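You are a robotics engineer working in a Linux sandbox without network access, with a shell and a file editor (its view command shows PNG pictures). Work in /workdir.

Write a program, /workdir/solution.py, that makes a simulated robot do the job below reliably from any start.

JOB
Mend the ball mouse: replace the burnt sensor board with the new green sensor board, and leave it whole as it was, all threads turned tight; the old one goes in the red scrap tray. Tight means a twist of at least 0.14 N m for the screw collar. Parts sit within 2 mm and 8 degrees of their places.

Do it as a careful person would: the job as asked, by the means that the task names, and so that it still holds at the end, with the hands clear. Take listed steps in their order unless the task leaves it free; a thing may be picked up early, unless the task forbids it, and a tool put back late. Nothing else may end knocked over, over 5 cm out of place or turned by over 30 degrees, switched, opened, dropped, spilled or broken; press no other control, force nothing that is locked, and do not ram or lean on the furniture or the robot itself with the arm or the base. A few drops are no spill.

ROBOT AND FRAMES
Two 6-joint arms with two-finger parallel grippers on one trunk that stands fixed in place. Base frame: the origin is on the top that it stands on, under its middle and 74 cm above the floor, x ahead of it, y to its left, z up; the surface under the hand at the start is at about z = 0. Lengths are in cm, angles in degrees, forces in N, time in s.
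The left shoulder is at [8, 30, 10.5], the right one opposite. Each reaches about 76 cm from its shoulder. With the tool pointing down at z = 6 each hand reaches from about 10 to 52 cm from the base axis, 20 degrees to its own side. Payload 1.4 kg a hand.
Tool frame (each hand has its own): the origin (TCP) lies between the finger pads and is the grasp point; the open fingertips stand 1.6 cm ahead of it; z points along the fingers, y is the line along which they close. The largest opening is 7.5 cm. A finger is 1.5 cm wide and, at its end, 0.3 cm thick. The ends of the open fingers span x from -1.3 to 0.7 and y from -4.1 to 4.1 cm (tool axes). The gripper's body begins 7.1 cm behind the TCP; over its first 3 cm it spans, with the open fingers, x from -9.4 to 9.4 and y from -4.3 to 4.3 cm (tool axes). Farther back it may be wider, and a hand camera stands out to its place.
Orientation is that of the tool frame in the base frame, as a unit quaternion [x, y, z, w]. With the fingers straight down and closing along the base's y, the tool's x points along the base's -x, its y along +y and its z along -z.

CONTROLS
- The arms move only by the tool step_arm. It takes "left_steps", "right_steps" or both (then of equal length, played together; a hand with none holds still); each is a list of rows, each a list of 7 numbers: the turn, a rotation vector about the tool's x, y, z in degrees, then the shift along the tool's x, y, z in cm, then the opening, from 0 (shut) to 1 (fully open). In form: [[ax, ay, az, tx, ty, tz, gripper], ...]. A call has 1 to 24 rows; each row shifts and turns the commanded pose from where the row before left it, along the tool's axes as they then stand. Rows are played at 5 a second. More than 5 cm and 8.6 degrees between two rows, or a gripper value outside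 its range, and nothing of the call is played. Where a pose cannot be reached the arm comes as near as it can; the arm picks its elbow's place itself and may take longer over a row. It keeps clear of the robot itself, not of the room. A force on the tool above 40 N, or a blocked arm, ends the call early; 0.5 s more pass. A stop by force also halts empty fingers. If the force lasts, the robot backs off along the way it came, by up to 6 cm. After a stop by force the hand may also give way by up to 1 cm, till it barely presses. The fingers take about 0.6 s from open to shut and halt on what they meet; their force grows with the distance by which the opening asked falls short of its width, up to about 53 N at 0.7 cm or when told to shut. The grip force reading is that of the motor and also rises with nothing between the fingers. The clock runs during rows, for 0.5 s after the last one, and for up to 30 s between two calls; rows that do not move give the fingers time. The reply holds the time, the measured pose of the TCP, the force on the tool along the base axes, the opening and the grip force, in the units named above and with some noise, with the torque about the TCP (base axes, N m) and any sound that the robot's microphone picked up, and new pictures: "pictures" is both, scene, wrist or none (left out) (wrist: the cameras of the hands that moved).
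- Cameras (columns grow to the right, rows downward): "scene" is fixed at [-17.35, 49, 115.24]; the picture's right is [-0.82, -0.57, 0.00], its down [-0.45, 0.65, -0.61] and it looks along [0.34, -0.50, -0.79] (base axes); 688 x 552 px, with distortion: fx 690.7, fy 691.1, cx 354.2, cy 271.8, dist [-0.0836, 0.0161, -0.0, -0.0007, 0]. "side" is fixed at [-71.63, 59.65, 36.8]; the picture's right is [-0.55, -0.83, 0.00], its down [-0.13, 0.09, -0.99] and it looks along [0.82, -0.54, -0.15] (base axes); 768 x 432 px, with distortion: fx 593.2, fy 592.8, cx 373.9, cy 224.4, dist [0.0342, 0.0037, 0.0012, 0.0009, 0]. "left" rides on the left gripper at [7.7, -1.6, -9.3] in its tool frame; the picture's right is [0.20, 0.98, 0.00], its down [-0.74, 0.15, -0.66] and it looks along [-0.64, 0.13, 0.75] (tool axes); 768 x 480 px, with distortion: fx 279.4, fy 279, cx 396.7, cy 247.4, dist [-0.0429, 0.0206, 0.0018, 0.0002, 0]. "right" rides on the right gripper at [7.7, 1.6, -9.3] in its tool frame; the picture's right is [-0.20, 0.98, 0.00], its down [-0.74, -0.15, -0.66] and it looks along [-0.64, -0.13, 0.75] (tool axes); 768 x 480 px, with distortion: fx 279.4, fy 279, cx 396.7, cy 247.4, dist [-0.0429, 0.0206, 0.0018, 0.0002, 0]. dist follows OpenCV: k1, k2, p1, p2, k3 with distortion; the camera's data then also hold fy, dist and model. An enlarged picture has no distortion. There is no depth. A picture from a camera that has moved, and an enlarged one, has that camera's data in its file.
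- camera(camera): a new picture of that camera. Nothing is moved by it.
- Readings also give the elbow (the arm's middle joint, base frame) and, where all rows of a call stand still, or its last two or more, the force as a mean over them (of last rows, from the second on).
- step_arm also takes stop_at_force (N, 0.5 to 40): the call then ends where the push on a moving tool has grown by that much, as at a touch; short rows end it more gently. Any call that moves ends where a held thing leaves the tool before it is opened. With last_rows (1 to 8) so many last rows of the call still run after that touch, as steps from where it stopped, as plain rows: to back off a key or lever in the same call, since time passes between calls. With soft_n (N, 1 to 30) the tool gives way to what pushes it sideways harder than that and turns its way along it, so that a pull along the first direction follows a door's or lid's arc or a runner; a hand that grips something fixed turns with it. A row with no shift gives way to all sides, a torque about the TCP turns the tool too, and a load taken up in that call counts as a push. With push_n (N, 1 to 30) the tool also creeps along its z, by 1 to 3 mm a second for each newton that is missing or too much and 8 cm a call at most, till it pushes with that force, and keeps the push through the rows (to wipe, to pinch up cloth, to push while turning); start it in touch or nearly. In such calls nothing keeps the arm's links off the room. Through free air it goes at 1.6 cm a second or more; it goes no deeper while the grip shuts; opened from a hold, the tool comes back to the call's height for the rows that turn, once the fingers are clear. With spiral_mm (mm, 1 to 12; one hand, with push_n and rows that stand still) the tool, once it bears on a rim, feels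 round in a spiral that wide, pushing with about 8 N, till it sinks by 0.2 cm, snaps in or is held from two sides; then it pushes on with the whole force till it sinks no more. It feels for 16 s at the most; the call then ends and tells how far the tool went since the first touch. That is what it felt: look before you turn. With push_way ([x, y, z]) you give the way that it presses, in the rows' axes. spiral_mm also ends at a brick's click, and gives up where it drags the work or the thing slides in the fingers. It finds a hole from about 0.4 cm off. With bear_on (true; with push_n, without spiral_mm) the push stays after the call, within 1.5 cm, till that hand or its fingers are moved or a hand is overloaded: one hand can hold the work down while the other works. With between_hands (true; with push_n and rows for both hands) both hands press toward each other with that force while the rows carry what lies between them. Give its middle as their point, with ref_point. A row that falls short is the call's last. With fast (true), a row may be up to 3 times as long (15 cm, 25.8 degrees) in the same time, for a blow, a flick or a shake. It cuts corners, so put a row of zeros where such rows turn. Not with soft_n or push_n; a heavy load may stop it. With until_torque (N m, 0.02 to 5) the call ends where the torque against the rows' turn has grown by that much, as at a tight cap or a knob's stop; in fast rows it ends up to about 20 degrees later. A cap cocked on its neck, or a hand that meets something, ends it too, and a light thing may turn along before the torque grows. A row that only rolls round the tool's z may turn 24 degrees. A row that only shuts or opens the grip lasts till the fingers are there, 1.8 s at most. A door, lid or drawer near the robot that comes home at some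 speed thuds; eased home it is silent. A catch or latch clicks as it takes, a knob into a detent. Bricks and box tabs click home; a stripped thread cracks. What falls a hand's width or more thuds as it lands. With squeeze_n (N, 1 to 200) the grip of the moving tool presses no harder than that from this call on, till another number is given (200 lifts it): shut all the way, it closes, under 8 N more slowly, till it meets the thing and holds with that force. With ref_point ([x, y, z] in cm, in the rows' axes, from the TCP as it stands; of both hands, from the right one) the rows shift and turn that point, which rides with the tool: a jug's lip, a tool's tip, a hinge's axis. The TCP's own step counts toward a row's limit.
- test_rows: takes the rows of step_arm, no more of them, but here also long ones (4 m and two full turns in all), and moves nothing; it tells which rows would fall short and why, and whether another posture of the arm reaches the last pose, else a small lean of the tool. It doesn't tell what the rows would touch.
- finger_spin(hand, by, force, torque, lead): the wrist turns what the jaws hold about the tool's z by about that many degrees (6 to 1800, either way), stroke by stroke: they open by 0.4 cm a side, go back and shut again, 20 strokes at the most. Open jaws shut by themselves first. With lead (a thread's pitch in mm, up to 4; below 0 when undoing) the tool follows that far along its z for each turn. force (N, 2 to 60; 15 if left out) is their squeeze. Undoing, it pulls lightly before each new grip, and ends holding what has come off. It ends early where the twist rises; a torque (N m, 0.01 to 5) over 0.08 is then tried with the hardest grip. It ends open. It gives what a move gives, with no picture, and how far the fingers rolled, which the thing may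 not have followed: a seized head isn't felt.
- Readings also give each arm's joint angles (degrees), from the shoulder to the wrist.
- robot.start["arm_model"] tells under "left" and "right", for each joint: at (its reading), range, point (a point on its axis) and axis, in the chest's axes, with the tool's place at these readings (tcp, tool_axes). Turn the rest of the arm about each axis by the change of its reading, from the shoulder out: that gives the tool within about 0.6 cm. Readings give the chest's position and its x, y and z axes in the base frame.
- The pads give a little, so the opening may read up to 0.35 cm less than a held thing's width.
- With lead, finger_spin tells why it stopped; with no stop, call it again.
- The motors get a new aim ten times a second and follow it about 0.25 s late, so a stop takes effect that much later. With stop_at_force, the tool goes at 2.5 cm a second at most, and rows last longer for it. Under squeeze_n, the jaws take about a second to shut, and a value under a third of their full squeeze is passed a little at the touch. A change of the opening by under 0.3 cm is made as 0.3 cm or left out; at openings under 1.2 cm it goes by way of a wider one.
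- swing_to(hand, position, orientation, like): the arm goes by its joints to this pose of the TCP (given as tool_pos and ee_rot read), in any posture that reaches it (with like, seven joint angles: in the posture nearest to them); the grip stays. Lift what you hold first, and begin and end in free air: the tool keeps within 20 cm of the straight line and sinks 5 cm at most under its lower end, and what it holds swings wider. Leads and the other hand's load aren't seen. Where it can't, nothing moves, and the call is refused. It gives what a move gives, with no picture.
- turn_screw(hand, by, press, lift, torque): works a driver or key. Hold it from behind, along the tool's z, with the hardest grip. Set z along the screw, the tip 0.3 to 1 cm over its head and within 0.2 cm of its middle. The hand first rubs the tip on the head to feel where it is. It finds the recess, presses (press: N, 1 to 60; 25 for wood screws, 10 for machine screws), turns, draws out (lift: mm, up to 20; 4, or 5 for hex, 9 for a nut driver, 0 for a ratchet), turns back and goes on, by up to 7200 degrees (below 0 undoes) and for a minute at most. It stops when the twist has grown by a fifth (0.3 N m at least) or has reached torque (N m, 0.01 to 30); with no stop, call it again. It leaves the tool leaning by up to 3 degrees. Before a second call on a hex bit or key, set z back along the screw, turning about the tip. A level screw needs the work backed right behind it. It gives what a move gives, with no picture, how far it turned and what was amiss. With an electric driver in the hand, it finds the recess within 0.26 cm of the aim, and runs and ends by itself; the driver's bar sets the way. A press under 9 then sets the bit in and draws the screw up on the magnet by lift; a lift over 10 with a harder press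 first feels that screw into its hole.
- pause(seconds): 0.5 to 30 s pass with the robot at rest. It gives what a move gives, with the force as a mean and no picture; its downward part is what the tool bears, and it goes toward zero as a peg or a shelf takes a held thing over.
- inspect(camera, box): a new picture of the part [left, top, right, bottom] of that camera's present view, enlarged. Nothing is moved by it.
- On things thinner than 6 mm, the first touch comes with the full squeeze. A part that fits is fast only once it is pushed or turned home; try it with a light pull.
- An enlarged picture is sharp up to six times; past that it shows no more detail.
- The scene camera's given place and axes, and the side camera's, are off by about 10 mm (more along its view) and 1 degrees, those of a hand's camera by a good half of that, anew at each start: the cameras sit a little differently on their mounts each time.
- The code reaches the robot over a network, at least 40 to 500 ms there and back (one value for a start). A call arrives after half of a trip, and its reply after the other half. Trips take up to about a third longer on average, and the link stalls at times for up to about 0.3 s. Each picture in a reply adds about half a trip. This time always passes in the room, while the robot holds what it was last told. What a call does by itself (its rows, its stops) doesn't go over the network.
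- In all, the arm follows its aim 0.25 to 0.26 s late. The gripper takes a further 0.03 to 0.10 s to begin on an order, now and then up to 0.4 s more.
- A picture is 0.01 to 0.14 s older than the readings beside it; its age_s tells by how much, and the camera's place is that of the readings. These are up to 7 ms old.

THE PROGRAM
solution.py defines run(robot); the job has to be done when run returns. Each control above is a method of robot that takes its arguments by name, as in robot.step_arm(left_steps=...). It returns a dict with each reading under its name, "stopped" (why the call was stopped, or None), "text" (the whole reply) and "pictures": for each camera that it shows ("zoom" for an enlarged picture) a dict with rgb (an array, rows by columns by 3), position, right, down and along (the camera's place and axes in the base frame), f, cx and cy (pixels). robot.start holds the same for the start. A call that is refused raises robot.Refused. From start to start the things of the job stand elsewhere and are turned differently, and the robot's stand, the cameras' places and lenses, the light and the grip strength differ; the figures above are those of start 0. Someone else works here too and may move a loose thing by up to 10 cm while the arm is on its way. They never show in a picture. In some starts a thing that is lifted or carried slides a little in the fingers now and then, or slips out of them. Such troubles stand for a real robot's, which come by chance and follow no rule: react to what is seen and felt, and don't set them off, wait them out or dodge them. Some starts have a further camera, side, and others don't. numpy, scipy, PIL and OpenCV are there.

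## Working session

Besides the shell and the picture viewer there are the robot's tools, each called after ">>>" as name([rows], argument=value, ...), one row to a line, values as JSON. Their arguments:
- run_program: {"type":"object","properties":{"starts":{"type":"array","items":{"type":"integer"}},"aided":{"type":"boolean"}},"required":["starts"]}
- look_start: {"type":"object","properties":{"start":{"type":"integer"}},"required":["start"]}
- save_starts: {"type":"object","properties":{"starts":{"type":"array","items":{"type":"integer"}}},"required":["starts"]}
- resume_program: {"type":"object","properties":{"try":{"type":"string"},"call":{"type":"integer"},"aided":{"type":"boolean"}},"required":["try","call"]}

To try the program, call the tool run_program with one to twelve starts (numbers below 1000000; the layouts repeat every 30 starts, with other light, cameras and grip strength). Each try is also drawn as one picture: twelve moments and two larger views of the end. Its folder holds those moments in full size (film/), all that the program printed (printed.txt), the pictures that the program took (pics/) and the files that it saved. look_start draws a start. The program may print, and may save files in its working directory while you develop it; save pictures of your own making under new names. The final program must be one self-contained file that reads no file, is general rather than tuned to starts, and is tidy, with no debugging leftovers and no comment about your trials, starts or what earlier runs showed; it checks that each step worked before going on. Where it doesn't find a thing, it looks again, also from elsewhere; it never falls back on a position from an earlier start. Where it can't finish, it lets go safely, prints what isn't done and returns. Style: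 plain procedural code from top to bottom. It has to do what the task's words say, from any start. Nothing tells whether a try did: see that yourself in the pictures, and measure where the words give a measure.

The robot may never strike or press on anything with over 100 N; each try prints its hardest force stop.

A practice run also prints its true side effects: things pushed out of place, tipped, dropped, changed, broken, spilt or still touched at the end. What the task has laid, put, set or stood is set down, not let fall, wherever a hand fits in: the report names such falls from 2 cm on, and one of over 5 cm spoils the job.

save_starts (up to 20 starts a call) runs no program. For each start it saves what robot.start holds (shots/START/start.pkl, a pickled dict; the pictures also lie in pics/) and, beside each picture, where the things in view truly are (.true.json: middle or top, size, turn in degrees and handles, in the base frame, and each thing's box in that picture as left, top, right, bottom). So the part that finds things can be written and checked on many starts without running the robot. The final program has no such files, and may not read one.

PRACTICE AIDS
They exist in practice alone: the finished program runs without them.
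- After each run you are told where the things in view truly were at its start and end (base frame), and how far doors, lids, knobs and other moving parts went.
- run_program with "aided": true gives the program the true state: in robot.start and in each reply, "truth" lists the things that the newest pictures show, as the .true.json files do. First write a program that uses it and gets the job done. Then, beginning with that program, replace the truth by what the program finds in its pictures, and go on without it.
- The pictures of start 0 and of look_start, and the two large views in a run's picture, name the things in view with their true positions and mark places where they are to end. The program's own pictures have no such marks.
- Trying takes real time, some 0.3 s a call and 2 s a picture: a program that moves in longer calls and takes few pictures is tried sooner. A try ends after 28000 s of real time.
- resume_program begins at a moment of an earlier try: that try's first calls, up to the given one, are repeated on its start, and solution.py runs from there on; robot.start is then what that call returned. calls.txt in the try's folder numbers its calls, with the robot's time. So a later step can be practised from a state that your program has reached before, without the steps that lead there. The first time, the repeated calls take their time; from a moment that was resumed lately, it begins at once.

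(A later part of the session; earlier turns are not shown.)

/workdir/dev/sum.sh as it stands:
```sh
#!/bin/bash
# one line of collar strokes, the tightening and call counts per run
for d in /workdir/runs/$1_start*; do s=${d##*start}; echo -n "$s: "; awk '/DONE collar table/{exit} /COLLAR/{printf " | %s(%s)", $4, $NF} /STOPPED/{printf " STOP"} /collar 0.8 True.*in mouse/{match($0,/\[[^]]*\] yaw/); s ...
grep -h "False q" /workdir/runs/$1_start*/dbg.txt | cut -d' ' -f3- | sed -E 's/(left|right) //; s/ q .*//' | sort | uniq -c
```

>>> run_program(starts=[100,101,102,103,104,105,106,107,108,109,110,111])

```text
start 100: the program ran to its end; ended at 912 s after 699 calls; force stops 0; side effects: none; picture: runs/027_start100/film.png
truly, at the start (base frame, cm): green sensor board middle [32.0, 28.2, 1.6], turned -94.0 degrees; red ball middle [25.8, 6.0, 6.7], turned -90.0 degrees; screw collar middle [25.8, 6.0, 4.6], turned -90.0 degrees; red scrap tray top [23.7, -11.0, 0.4], turned -78.0 degrees; sensor rest middle [32.0, 28.2, 0.6], turned -94.0 degrees; ball ring middle [23.8, 25.0, 0.3], turned -90.0 degrees; leaflet middle [52.3, 12.5, 13.3], turned -94.0 degrees; scrap tray middle [23.7, -11.0, 1.4], turned -78.0 degrees; mouse base middle [25.8, 6.0, 1.9], turned -90.0 degrees; volume knob middle [28.8, 59.5, 0.8], turned -90.0 degrees; thumb nut middle [35.8, 63.5, 0.6], turned -90.0 degrees; black ball seat middle [21.3, -64.0, 1.1], turned -94.0 degrees
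truly, at the end (base frame, cm): green sensor board middle [25.8, 6.0, 3.7], turned -90.0 degrees; bearing cup middle [25.8, 6.0, 4.2], turned 125.0 degrees; red ball middle [25.8, 6.0, 6.7], turned 60.0 degrees; screw collar middle [25.8, 6.0, 4.6], turned -85.0 degrees; burnt sensor board middle [23.7, -11.0, 0.8], turned 131.0 degrees; red scrap tray top [23.7, -11.0, 0.4], turned -78.0 degrees; ball ring middle [23.8, 25.0, 0.3], turned -90.0 degrees; sensor rest middle [32.0, 28.2, 0.6], turned -94.0 degrees; scrap tray middle [23.7, -11.0, 1.4], turned -78.0 degrees; mouse base middle [25.8, 6.0, 1.9], turned -90.0 degrees; volume knob middle [28.8, 59.5, 0.8], turned -90.0 degrees; leaflet middle [52.3, 12.5, 13.3], turned -94.0 degrees; black ball seat middle [21.3, -64.0, 1.1], turned -94.0 degrees
once more: the cup was not where it was expected
real time 1261 cpu 61

start 101: the program ran to its end; ended at 885 s after 636 calls; force stops 0; side effects: none; picture: runs/027_start101/film.png
truly, at the start (base frame, cm): green sensor board middle [38.3, 19.3, 1.6], turned -120.0 degrees; red ball middle [30.8, 1.0, 6.7], turned -90.0 degrees; screw collar middle [30.8, 1.0, 4.6], turned -90.0 degrees; red scrap tray top [30.5, -19.6, 0.4], turned -75.0 degrees; sensor rest middle [38.3, 19.3, 0.6], turned -120.0 degrees; scrap tray middle [30.5, -19.6, 1.4], turned -75.0 degrees; ball ring middle [28.8, 20.0, 0.3], turned -90.0 degrees; volume knob middle [33.8, 54.5, 0.8], turned -90.0 degrees; thumb nut middle [40.8, 58.5, 0.6], turned -90.0 degrees; mouse base middle [30.8, 1.0, 1.9], turned -90.0 degrees; leaflet middle [54.1, 0.3, 13.3], turned -88.0 degrees
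truly, at the end (base frame, cm): green sensor board middle [30.7, 1.0, 3.7], turned -90.0 degrees; yellow lens middle [30.7, 1.0, 4.0], turned -90.0 degrees; red ball middle [30.7, 0.9, 6.7], turned -29.0 degrees; screw collar middle [30.7, 1.0, 4.6], turned -53.0 degrees; burnt sensor board middle [30.4, -19.7, 0.8], turned 104.0 degrees; red scrap tray top [30.5, -19.6, 0.4], turned -75.0 degrees; ball ring middle [28.8, 20.0, 0.3], turned -90.0 degrees; scrap tray middle [30.5, -19.6, 1.4], turned -75.0 degrees; sensor rest middle [38.3, 19.3, 0.6], turned -120.0 degrees; volume knob middle [33.8, 54.5, 0.8], turned -90.0 degrees; thumb nut middle [40.8, 58.5, 0.6], turned -90.0 degrees; mouse base middle [30.7, 1.0, 1.9], turned -91.0 degrees; black ball seat middle [26.3, -69.0, 1.1], turned -94.0 degrees; screw vial middle [16.8, -69.0, 2.0], turned -84.0 degrees; leaflet middle [54.1, 0.3, 13.3], turned -88.0 degrees
real time 1173 cpu 58

start 102: the program ran to its end; ended at 838 s after 642 calls; force stops 0; side effects: none; picture: runs/027_start102/film.png
truly, at the start (base frame, cm): green sensor board middle [37.9, 19.8, 1.6], turned -68.0 degrees; red ball middle [30.8, 1.0, 6.7], turned -90.0 degrees; screw collar middle [30.8, 1.0, 4.6], turned -90.0 degrees; red scrap tray top [30.1, -17.0, 0.4], turned -124.0 degrees; sensor rest middle [37.9, 19.8, 0.6], turned -68.0 degrees; ball ring middle [28.8, 20.0, 0.3], turned -90.0 degrees; scrap tray middle [30.1, -17.0, 1.4], turned -124.0 degrees; leaflet middle [55.5, 7.6, 13.3], turned -89.0 degrees; volume knob middle [33.8, 54.5, 0.8], turned -90.0 degrees; thumb nut middle [40.8, 58.5, 0.6], turned -90.0 degrees; mouse base middle [30.8, 1.0, 1.9], turned -90.0 degrees
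truly, at the end (base frame, cm): green sensor board middle [30.8, 1.0, 3.7], turned -90.0 degrees; yellow lens middle [30.8, 1.0, 4.0], turned -90.0 degrees; red ball middle [30.8, 1.0, 6.7], turned 119.0 degrees; screw collar middle [30.8, 1.0, 4.6], turned -49.0 degrees; burnt sensor board middle [30.0, -17.1, 0.8], turned -155.0 degrees; red scrap tray top [30.1, -17.0, 0.4], turned -124.0 degrees; ball ring middle [28.8, 20.0, 0.3], turned -90.0 degrees; scrap tray middle [30.1, -17.0, 1.4], turned -124.0 degrees; sensor rest middle [37.9, 19.8, 0.6], turned -68.0 degrees; volume knob middle [33.8, 54.5, 0.8], turned -90.0 degrees; thumb nut middle [40.8, 58.5, 0.6], turned -90.0 degrees; mouse base middle [30.8, 1.0, 1.9], turned -90.0 degrees; black ball seat middle [26.3, -69.0, 1.1], turned -94.0 degrees; leaflet middle [55.5, 7.6, 13.3], turned -89.0 degrees
real time 1208 cpu 58

start 103: the program ran to its end; ended at 698 s after 612 calls; force stops 0; side effects: none; picture: runs/027_start103/film.png
truly, at the start (base frame, cm): green sensor board middle [38.2, 16.6, 1.6], turned -99.0 degrees; red ball middle [25.8, 6.0, 6.7], turned -90.0 degrees; screw collar middle [25.8, 6.0, 4.6], turned -90.0 degrees; red scrap tray top [21.0, -13.5, 0.4], turned -118.0 degrees; sensor rest middle [38.2, 16.6, 0.6], turned -99.0 degrees; ball ring middle [23.8, 25.0, 0.3], turned -90.0 degrees; scrap tray middle [21.0, -13.5, 1.4], turned -118.0 degrees; mouse base middle [25.8, 6.0, 1.9], turned -90.0 degrees; leaflet middle [55.7, 3.7, 13.3], turned -93.0 degrees; volume knob middle [28.8, 59.5, 0.8], turned -90.0 degrees; thumb nut middle [35.8, 63.5, 0.6], turned -90.0 degrees; black ball seat middle [21.3, -64.0, 1.1], turned -94.0 degrees
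truly, at the end (base frame, cm): green sensor board middle [25.8, 6.0, 3.7], turned -90.0 degrees; yellow lens middle [25.8, 6.0, 4.0], turned -90.0 degrees; red ball middle [25.8, 5.9, 6.7], turned -114.0 degrees; screw collar middle [25.8, 6.0, 4.6], turned -48.0 degrees; burnt sensor board middle [21.1, -13.5, 0.8], turned 122.0 degrees; red scrap tray top [21.0, -13.5, 0.4], turned -118.0 degrees; ball ring middle [23.9, 25.0, 0.3], turned -90.0 degrees; scrap tray middle [21.0, -13.5, 1.4], turned -118.0 degrees; sensor rest middle [38.2, 16.6, 0.6], turned -99.0 degrees; volume knob middle [28.8, 59.5, 0.8], turned -90.0 degrees; mouse base middle [25.8, 6.0, 1.9], turned -90.0 degrees; thumb nut middle [35.8, 63.5, 0.6], turned -90.0 degrees; black ball seat middle [21.3, -64.0, 1.1], turned -94.0 degrees; screw vial middle [11.8, -64.0, 2.0], turned -84.0 degrees; leaflet middle [55.7, 3.7, 13.3], turned -93.0 degrees
real time 1072 cpu 56

start 104: the program ran to its end; ended at 626 s after 657 calls; force stops 0; side effects: none; picture: runs/027_start104/film.png
truly, at the start (base frame, cm): green sensor board middle [39.6, 18.6, 1.6], turned -64.0 degrees; red ball middle [30.8, 1.0, 6.7], turned -90.0 degrees; screw collar middle [30.8, 1.0, 4.6], turned -90.0 degrees; red scrap tray top [27.5, -24.2, 0.4], turned -109.0 degrees; sensor rest middle [39.6, 18.6, 0.6], turned -64.0 degrees; scrap tray middle [27.5, -24.2, 1.4], turned -109.0 degrees; ball ring middle [28.8, 20.0, 0.3], turned -90.0 degrees; volume knob middle [33.8, 54.5, 0.8], turned -90.0 degrees; thumb nut middle [40.8, 58.5, 0.6], turned -90.0 degrees; mouse base middle [30.8, 1.0, 1.9], turned -90.0 degrees; leaflet middle [58.0, 2.2, 13.3], turned -85.0 degrees
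truly, at the end (base frame, cm): green sensor board middle [31.1, 1.3, 3.7], turned -86.0 degrees; yellow lens middle [31.1, 1.3, 4.0], turned -86.0 degrees; bearing cup middle [31.1, 1.3, 4.2], turned 94.0 degrees; red ball middle [31.1, 1.3, 6.7], turned 90.0 degrees; screw collar middle [31.1, 1.3, 4.6], turned -173.0 degrees; burnt sensor board middle [27.3, -24.0, 0.8], turned 102.0 degrees; red scrap tray top [27.5, -24.2, 0.4], turned -109.0 degrees; scrap tray middle [27.5, -24.2, 1.4], turned -109.0 degrees; ball ring middle [28.8, 20.0, 0.3], turned -90.0 degrees; sensor rest middle [39.6, 18.6, 0.6], turned -64.0 degrees; volume knob middle [33.8, 54.5, 0.8], turned -90.0 degrees; mouse base middle [31.1, 1.3, 1.9], turned -86.0 degrees; thumb nut middle [40.8, 58.5, 0.6], turned -90.0 degrees; black ball seat middle [26.3, -69.0, 1.1], turned -94.0 degrees; leaflet middle [58.0, 2.2, 13.3], turned -85.0 degrees
real time 1004 cpu 59

start 105: the program ran to its end; ended at 610 s after 616 calls; force stops 0; side effects: none; picture: runs/027_start105/film.png
truly, at the start (base frame, cm): green sensor board middle [35.5, 19.3, 1.6], turned -91.0 degrees; red ball middle [30.8, 6.0, 6.7], turned -90.0 degrees; screw collar middle [30.8, 6.0, 4.6], turned -90.0 degrees; red scrap tray top [26.5, -15.9, 0.4], turned -79.0 degrees; sensor rest middle [35.5, 19.3, 0.6], turned -91.0 degrees; ball ring middle [28.8, 25.0, 0.3], turned -90.0 degrees; scrap tray middle [26.5, -15.9, 1.4], turned -79.0 degrees; mouse base middle [30.8, 6.0, 1.9], turned -90.0 degrees; leaflet middle [57.1, 7.5, 13.3], turned -97.0 degrees; volume knob middle [33.8, 59.5, 0.8], turned -90.0 degrees; thumb nut middle [40.8, 63.5, 0.6], turned -90.0 degrees; black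 ball seat middle [26.3, -64.0, 1.1], turned -94.0 degrees; screw vial middle [16.8, -64.0, 2.0], turned -84.0 degrees
truly, at the end (base frame, cm): green sensor board middle [30.8, 6.0, 3.7], turned -90.0 degrees; yellow lens middle [30.8, 6.0, 4.0], turned -89.0 degrees; red ball middle [30.8, 6.0, 6.7], turned -91.0 degrees; screw collar middle [30.8, 6.0, 4.6], turned -47.0 degrees; burnt sensor board middle [26.6, -15.7, 0.8], turned 101.0 degrees; red scrap tray top [26.5, -15.9, 0.4], turned -79.0 degrees; ball ring middle [28.9, 25.0, 0.3], turned -90.0 degrees; sensor rest middle [35.5, 19.3, 0.6], turned -91.0 degrees; scrap tray middle [26.5, -15.9, 1.4], turned -79.0 degrees; mouse base middle [30.8, 6.0, 1.9], turned -90.0 degrees; volume knob middle [33.8, 59.5, 0.8], turned -90.0 degrees; black ball seat middle [26.3, -64.0, 1.1], turned -94.0 degrees; screw vial middle [16.8, -64.0, 2.0], turned -84.0 degrees; thumb nut middle [40.8, 63.5, 0.6], turned -90.0 degrees; leaflet middle [57.1, 7.5, 13.3], turned -97.0 degrees
real time 964 cpu 55

start 106: the program ran to its end; ended at 690 s after 598 calls; force stops 0; side effects: none; picture: runs/027_start106/film.png
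truly, at the start (base frame, cm): green sensor board middle [31.8, 31.1, 1.6], turned -80.0 degrees; red ball middle [25.8, 6.0, 6.7], turned -90.0 degrees; screw collar middle [25.8, 6.0, 4.6], turned -90.0 degrees; red scrap tray top [24.4, -19.2, 0.4], turned -121.0 degrees; sensor rest middle [31.8, 31.1, 0.6], turned -80.0 degrees; ball ring middle [23.8, 25.0, 0.3], turned -90.0 degrees; scrap tray middle [24.4, -19.2, 1.4], turned -121.0 degrees; leaflet middle [50.0, 7.7, 13.3], turned -93.0 degrees; mouse base middle [25.8, 6.0, 1.9], turned -90.0 degrees; volume knob middle [28.8, 59.5, 0.8], turned -90.0 degrees; thumb nut middle [35.8, 63.5, 0.6], turned -90.0 degrees
truly, at the end (base frame, cm): green sensor board middle [25.7, 5.9, 3.7], turned -89.0 degrees; yellow lens middle [25.7, 5.9, 4.0], turned -89.0 degrees; bearing cup middle [25.6, 5.9, 4.2], turned -117.0 degrees; red ball middle [25.6, 5.9, 6.7], turned 91.0 degrees; screw collar middle [25.7, 5.9, 4.6], turned -50.0 degrees; burnt sensor board middle [24.5, -19.3, 0.8], turned -61.0 degrees; red scrap tray top [24.4, -19.2, 0.4], turned -121.0 degrees; sensor rest middle [31.8, 31.1, 0.6], turned -80.0 degrees; ball ring middle [23.7, 25.0, 0.3], turned -90.0 degrees; scrap tray middle [24.4, -19.2, 1.4], turned -121.0 degrees; mouse base middle [25.7, 5.9, 1.9], turned -89.0 degrees; volume knob middle [28.8, 59.5, 0.8], turned -90.0 degrees; black ball seat middle [21.3, -64.0, 1.1], turned -94.0 degrees; leaflet middle [50.0, 7.7, 13.3], turned -93.0 degrees; thumb nut middle [35.8, 63.5, 0.6], turned -90.0 degrees
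real time 1052 cpu 58

start 107: the program ran to its end; ended at 851 s after 666 calls; force stops 0; side effects: none; picture: runs/027_start107/film.png
truly, at the start (base frame, cm): green sensor board middle [38.3, 23.0, 1.6], turned -100.0 degrees; red ball middle [30.8, 1.0, 6.7], turned -90.0 degrees; screw collar middle [30.8, 1.0, 4.6], turned -90.0 degrees; red scrap tray top [28.3, -23.1, 0.4], turned -72.0 degrees; sensor rest middle [38.3, 23.0, 0.6], turned -100.0 degrees; scrap tray middle [28.3, -23.1, 1.4], turned -72.0 degrees; ball ring middle [28.8, 20.0, 0.3], turned -90.0 degrees; volume knob middle [33.8, 54.5, 0.8], turned -90.0 degrees; leaflet middle [57.6, -4.8, 13.3], turned -98.0 degrees; thumb nut middle [40.8, 58.5, 0.6], turned -90.0 degrees; mouse base middle [30.8, 1.0, 1.9], turned -90.0 degrees; black ball seat middle [26.3, -69.0, 1.1], turned -94.0 degrees
truly, at the end (base frame, cm): green sensor board middle [30.8, 1.0, 3.7], turned -90.0 degrees; yellow lens middle [30.8, 1.0, 4.0], turned -89.0 degrees; bearing cup middle [30.7, 1.0, 4.2], turned 155.0 degrees; red ball middle [30.7, 1.0, 6.7], turned -119.0 degrees; screw collar middle [30.8, 1.0, 4.6], turned -52.0 degrees; burnt sensor board middle [28.3, -23.1, 0.8], turned 107.0 degrees; red scrap tray top [28.3, -23.1, 0.4], turned -72.0 degrees; scrap tray middle [28.3, -23.1, 1.4], turned -72.0 degrees; ball ring middle [28.8, 20.0, 0.3], turned -90.0 degrees; sensor rest middle [38.3, 23.0, 0.6], turned -100.0 degrees; volume knob middle [33.8, 54.5, 0.8], turned -90.0 degrees; thumb nut middle [40.8, 58.5, 0.6], turned -90.0 degrees; mouse base middle [30.8, 1.0, 1.9], turned -90.0 degrees; black ball seat middle [26.3, -69.0, 1.1], turned -94.0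 degrees; leaflet middle [57.6, -4.8, 13.3], turned -98.0 degrees
real time 1152 cpu 58

start 108: the program ran to its end; ended at 654 s after 672 calls; force stops 0; side effects: none; picture: runs/027_start108/film.png
truly, at the start (base frame, cm): green sensor board middle [38.4, 4.9, 1.6], turned -61.0 degrees; red ball middle [30.8, -9.0, 6.7], turned -90.0 degrees; screw collar middle [30.8, -9.0, 4.6], turned -90.0 degrees; red scrap tray top [35.1, -37.4, 0.4], turned -64.0 degrees; scrap tray middle [35.1, -37.4, 1.4], turned -64.0 degrees; volume knob middle [33.8, 44.5, 0.8], turned -90.0 degrees; thumb nut middle [40.8, 48.5, 0.6], turned -90.0 degrees; leaflet middle [58.5, -13.6, 13.3], turned -101.0 degrees; ball ring middle [28.8, 10.0, 0.3], turned -90.0 degrees; mouse base middle [30.8, -9.0, 1.9], turned -90.0 degrees; sensor rest middle [38.4, 4.9, 0.6], turned -61.0 degrees; switch plate middle [40.3, 68.5, 1.4], turned -90.0 degrees; plate rest middle [40.3, 68.5, 0.6], turned -90.0 degrees
truly, at the end (base frame, cm): green sensor board middle [30.8, -9.0, 3.7], turned -91.0 degrees; red ball middle [30.8, -9.0, 6.7], turned -90.0 degrees; screw collar middle [30.8, -9.0, 4.6], turned 67.0 degrees; burnt sensor board middle [35.0, -37.6, 0.8], turned -94.0 degrees; red scrap tray top [35.1, -37.4, 0.4], turned -64.0 degrees; scrap tray middle [35.1, -37.4, 1.4], turned -64.0 degrees; volume knob middle [33.8, 44.5, 0.8], turned -90.0 degrees; thumb nut middle [40.8, 48.5, 0.6], turned -90.0 degrees; mouse base middle [30.8, -9.0, 1.9], turned -91.0 degrees; ball ring middle [28.8, 10.0, 0.3], turned -90.0 degrees; sensor rest middle [38.4, 4.9, 0.6], turned -61.0 degrees; leaflet middle [58.5, -13.6, 13.3], turned -101.0 degrees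; switch plate middle [40.3, 68.5, 1.4], turned -90.0 degrees; plate rest middle [40.3, 68.5, 0.6], turned -90.0 degrees
real time 1031 cpu 61

start 109: the program ran to its end; ended at 586 s after 599 calls; force stops 0; side effects: none; picture: runs/027_start109/film.png
truly, at the start (base frame, cm): green sensor board middle [32.3, 26.4, 1.6], turned -100.0 degrees; red ball middle [25.8, 6.0, 6.7], turned -90.0 degrees; screw collar middle [25.8, 6.0, 4.6], turned -90.0 degrees; red scrap tray top [27.3, -22.3, 0.4], turned -114.0 degrees; sensor rest middle [32.3, 26.4, 0.6], turned -100.0 degrees; scrap tray middle [27.3, -22.3, 1.4], turned -114.0 degrees; ball ring middle [23.8, 25.0, 0.3], turned -90.0 degrees; leaflet middle [52.1, 11.8, 13.3], turned -87.0 degrees; mouse base middle [25.8, 6.0, 1.9], turned -90.0 degrees; volume knob middle [28.8, 59.5, 0.8], turned -90.0 degrees; thumb nut middle [35.8, 63.5, 0.6], turned -90.0 degrees; black ball seat middle [21.3, -64.0, 1.1], turned -94.0 degrees
truly, at the end (base frame, cm): green sensor board middle [25.8, 6.0, 3.7], turned -90.0 degrees; yellow lens middle [25.7, 5.9, 4.0], turned -90.0 degrees; bearing cup middle [25.8, 6.0, 4.2], turned -89.0 degrees; red ball middle [25.8, 6.0, 6.7], turned 60.0 degrees; screw collar middle [25.8, 6.0, 4.6], turned 123.0 degrees; burnt sensor board middle [27.3, -22.2, 0.8], turned 96.0 degrees; red scrap tray top [27.3, -22.3, 0.4], turned -114.0 degrees; ball ring middle [23.7, 25.0, 0.3], turned -90.0 degrees; sensor rest middle [32.3, 26.4, 0.6], turned -100.0 degrees; scrap tray middle [27.3, -22.3, 1.4], turned -114.0 degrees; mouse base middle [25.8, 6.0, 1.9], turned -90.0 degrees; volume knob middle [28.8, 59.5, 0.8], turned -90.0 degrees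; leaflet middle [52.1, 11.8, 13.3], turned -87.0 degrees; black ball seat middle [21.3, -64.0, 1.1], turned -94.0 degrees; thumb nut middle [35.8, 63.5, 0.6], turned -90.0 degrees; screw vial middle [11.8, -64.0, 2.0], turned -84.0 degrees
real time 929 cpu 57

start 110: the program ran to its end; ended at 624 s after 628 calls; force stops 0; side effects: none; picture: runs/027_start110/film.png
truly, at the start (base frame, cm): green sensor board middle [31.8, 12.7, 1.6], turned -112.0 degrees; red ball middle [25.8, -4.0, 6.7], turned -90.0 degrees; screw collar middle [25.8, -4.0, 4.6], turned -90.0 degrees; red scrap tray top [24.2, -21.7, 0.4], turned -95.0 degrees; scrap tray middle [24.2, -21.7, 1.4], turned -95.0 degrees; sensor rest middle [31.8, 12.7, 0.6], turned -112.0 degrees; ball ring middle [23.8, 15.0, 0.3], turned -90.0 degrees; volume knob middle [28.8, 49.5, 0.8], turned -90.0 degrees; thumb nut middle [35.8, 53.5, 0.6], turned -90.0 degrees; leaflet middle [48.6, -0.6, 13.3], turned -90.0 degrees; mouse base middle [25.8, -4.0, 1.9], turned -90.0 degrees
truly, at the end (base frame, cm): green sensor board middle [25.8, -4.0, 3.7], turned -91.0 degrees; bearing cup middle [25.8, -4.0, 4.2], turned 125.0 degrees; red ball middle [25.8, -4.0, 6.7], turned 60.0 degrees; screw collar middle [25.8, -4.0, 4.6], turned 157.0 degrees; burnt sensor board middle [24.3, -21.8, 0.8], turned -66.0 degrees; red scrap tray top [24.2, -21.7, 0.4], turned -95.0 degrees; scrap tray middle [24.2, -21.7, 1.4], turned -95.0 degrees; volume knob middle [28.8, 49.5, 0.8], turned -90.0 degrees; ball ring middle [23.8, 15.0, 0.3], turned -90.0 degrees; sensor rest middle [31.8, 12.7, 0.6], turned -112.0 degrees; thumb nut middle [35.8, 53.5, 0.6], turned -90.0 degrees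; mouse base middle [25.8, -4.0, 1.9], turned -90.0 degrees; leaflet middle [48.6, -0.6, 13.3], turned -90.0 degrees; black ball seat middle [21.3, -74.0, 1.1], turned -94.0 degrees; switch plate middle [35.3, 73.5, 1.4], turned -90.0 degrees
real time 1019 cpu 58

start 111: the program ran to its end; ended at 628 s after 640 calls; force stops 0; side effects: none; picture: runs/027_start111/film.png
truly, at the start (base frame, cm): green sensor board middle [35.9, 22.3, 1.6], turned -109.0 degrees; red ball middle [30.8, 1.0, 6.7], turned -90.0 degrees; screw collar middle [30.8, 1.0, 4.6], turned -90.0 degrees; red scrap tray top [38.8, -17.6, 0.4], turned -72.0 degrees; sensor rest middle [35.9, 22.3, 0.6], turned -109.0 degrees; scrap tray middle [38.8, -17.6, 1.4], turned -72.0 degrees; ball ring middle [28.8, 20.0, 0.3], turned -90.0 degrees; volume knob middle [33.8, 54.5, 0.8], turned -90.0 degrees; leaflet middle [58.1, 7.7, 13.3], turned -96.0 degrees; thumb nut middle [40.8, 58.5, 0.6], turned -90.0 degrees; mouse base middle [30.8, 1.0, 1.9], turned -90.0 degrees; black ball seat middle [26.3, -69.0, 1.1], turned -94.0 degrees
truly, at the end (base frame, cm): green sensor board middle [30.8, 1.0, 3.7], turned -90.0 degrees; bearing cup middle [30.8, 1.0, 4.2], turned -90.0 degrees; red ball middle [30.8, 1.0, 6.7], turned -119.0 degrees; screw collar middle [30.8, 1.0, 4.6], turned 100.0 degrees; burnt sensor board middle [38.8, -17.8, 0.8], turned -72.0 degrees; red scrap tray top [38.8, -17.6, 0.4], turned -72.0 degrees; ball ring middle [28.8, 20.0, 0.3], turned -90.0 degrees; sensor rest middle [35.9, 22.3, 0.6], turned -109.0 degrees; scrap tray middle [38.8, -17.6, 1.4], turned -72.0 degrees; volume knob middle [33.8, 54.5, 0.8], turned -90.0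 degrees; thumb nut middle [40.8, 58.5, 0.6], turned -90.0 degrees; mouse base middle [30.8, 1.0, 1.9], turned -90.0 degrees; black ball seat middle [26.3, -69.0, 1.1], turned -94.0 degrees; screw vial middle [16.8, -69.0, 2.0], turned -84.0 degrees; leaflet middle [58.1, 7.7, 13.3], turned -96.0 degrees
real time 969 cpu 56
```

```bash
cd /workdir; dev/sum.sh 027; grep -n -B12 -A6 "SEARCHED" runs/027_start100/dbg.txt | cut -c1-170
```

```text
100:  | 0.004(-87.2) 0.12 | 0.108(-88.6) 0.21 | 0.224(-88.7) 0.33 | 0.323(-88.7) 0.74 0.39  || drag 0.05 tq 0.46] 0.004 -88.9
101:  | 0.012(-90.7) 0.12 | 0.126(-90.5) 0.23 | 0.225(-90.3) 0.33 | 0.367(-90.2) 0.75 0.39  || drag 0.02 tq 0.45] 0.000 -91.0
102:  | 0.009(90.0) 0.11 | 0.116(90.2) 0.21 | 0.222(90.4) 0.32 | 0.340(90.6) 0.80 0.42  || drag 0.00 tq 0.32] -0.004 90.0
103:  | 0.020(85.6) 0.12 | 0.119(88.1) 0.23 | 0.239(88.4) 0.33 | 0.345(88.5) 0.89 0.38  || drag 0.06 tq 0.43] 0.007 88.1
104:  | 0.002(-84.9) 0.11 | 0.083(-84.4) 0.21 | 0.206(-84.6) 0.33 | 0.316(-81.7) 0.69 0.36  || drag 0.00 tq 0.42] -0.007 -84.7
105:  | -0.005(-87.9) 0.12 | 0.116(-88.7) 0.25 | 0.242(-88.5) 0.33 | 0.341(-88.7) 0.79 0.41  || drag 0.00 tq 0.33] 0.020 -89.5
106:  | -0.000(-89.5) 0.12 | 0.110(-89.0) 0.22 | 0.205(-89.0) 0.34 | 0.322(-89.0) 0.66 0.38  || drag 0.03 tq 0.48] 0.001 -88.3
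107:  | 0.012(90.5) 0.12 | 0.116(89.2) 0.22 | 0.236(89.3) 0.33 | 0.314(89.2) 0.49 0.64 0.41  || drag 0.01 tq 0.37] -0.003 88.7
108:  | -0.028(-87.6) 0.09 | 0.114(-87.6) 0.21 | 0.176(-87.5) 0.31 | 0.322(-87.6) 0.41 0.72 0.36  || drag 0.06 tq 0.47] -0.010 -88.6
109:  | -0.007(-87.0) 0.09 | 0.110(-88.7) 0.24 | 0.211(-88.8) 0.31 | 0.318(-88.8) 0.85 0.43  || drag 0.04 tq ] -0.003 -89.4
110:  | 0.006(-89.5) 0.09 | 0.103(-89.6) 0.22 | 0.223(-89.6) 0.32 | 0.330(-89.7) 0.44 0.53 0.37  || drag 0.03 tq 0.34] 0.001 -89.2
111:  | 0.026(90.1) 0.12 | 0.120(90.2) 0.21 | 0.197(90.4) 0.33 | 0.344(90.4) 0.53 0.41  || drag 0.06 tq 0.42] -0.011 91.0
      1 sight cup 0.6 False
      1 sight cup 2.1 False
      9 sight green board 2.5 False
      7 sight mouse 2.5 False
      9 sight ring 2.5 False
263-[443 559s]   offset [-0.03 -0.12 -0.03] F [1.1 0.4 2.6]
264-[445 563s] let go [25.25  6.19  3.44] yaw -89.3 lean 0.3
265-[447 564s] sight right mouse 0.6 True q 0.99 [25.32  6.2  -0.01] yaw -89.4 lean 0.1
266-[448 564s] sight right lens 0.8 True q 1.00 [ 0.01 -0.07  3.47] yaw -0.1 lean 0.7 in mouse
267-[448 564s] DONE lens mouse
268-[448 564s] PRINT done: fit the lens
269-[448 564s] GRASP cup mouse right tilt 0 yaw -60
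270-[451 573s] travel right [ 37.04 -18.09   9.23] goal [ 37.14 -18.05   7.85]
271-[452 573s] sight right cup 2.5 True q 0.94 [ 37.18 -18.31  -0.54] yaw -120.0 lean 1.2
272-[455 577s] sight right cup 0.6 False q 0.04 
273-[456 577s] sight right cup 2.1 False q 0.15 
274-[459 580s] sight right cup 2.5 True q 0.97 [ 42.87 -23.45  -0.52] yaw 180.0 lean 1.3
275:[459 580s] SEARCHED cup [ 42.87 -23.45  -0.52] yaw 180.0 lean 1.3 False
276-[459 580s] PRINT once more: the cup was not where it was expected
277-[459 580s] GRASP cup mouse right tilt 0 yaw -90
278-[461 585s] travel right [ 42.69 -23.28   9.38] goal [ 42.98 -23.39   7.78]
279-[462 585s] sight right cup 2.5 True q 0.97 [ 42.7  -23.46  -0.72] yaw 180.0 lean 1.5
280-[464 587s] sight right cup 0.6 True q 0.98 [ 42.67 -23.42  -0.7 ] yaw 180.0 lean 1.5
281-[468 591s] sight right cup 0.4 True q 0.92 [ 42.62 -23.28  -0.66] yaw 180.0 lean 1.5
```

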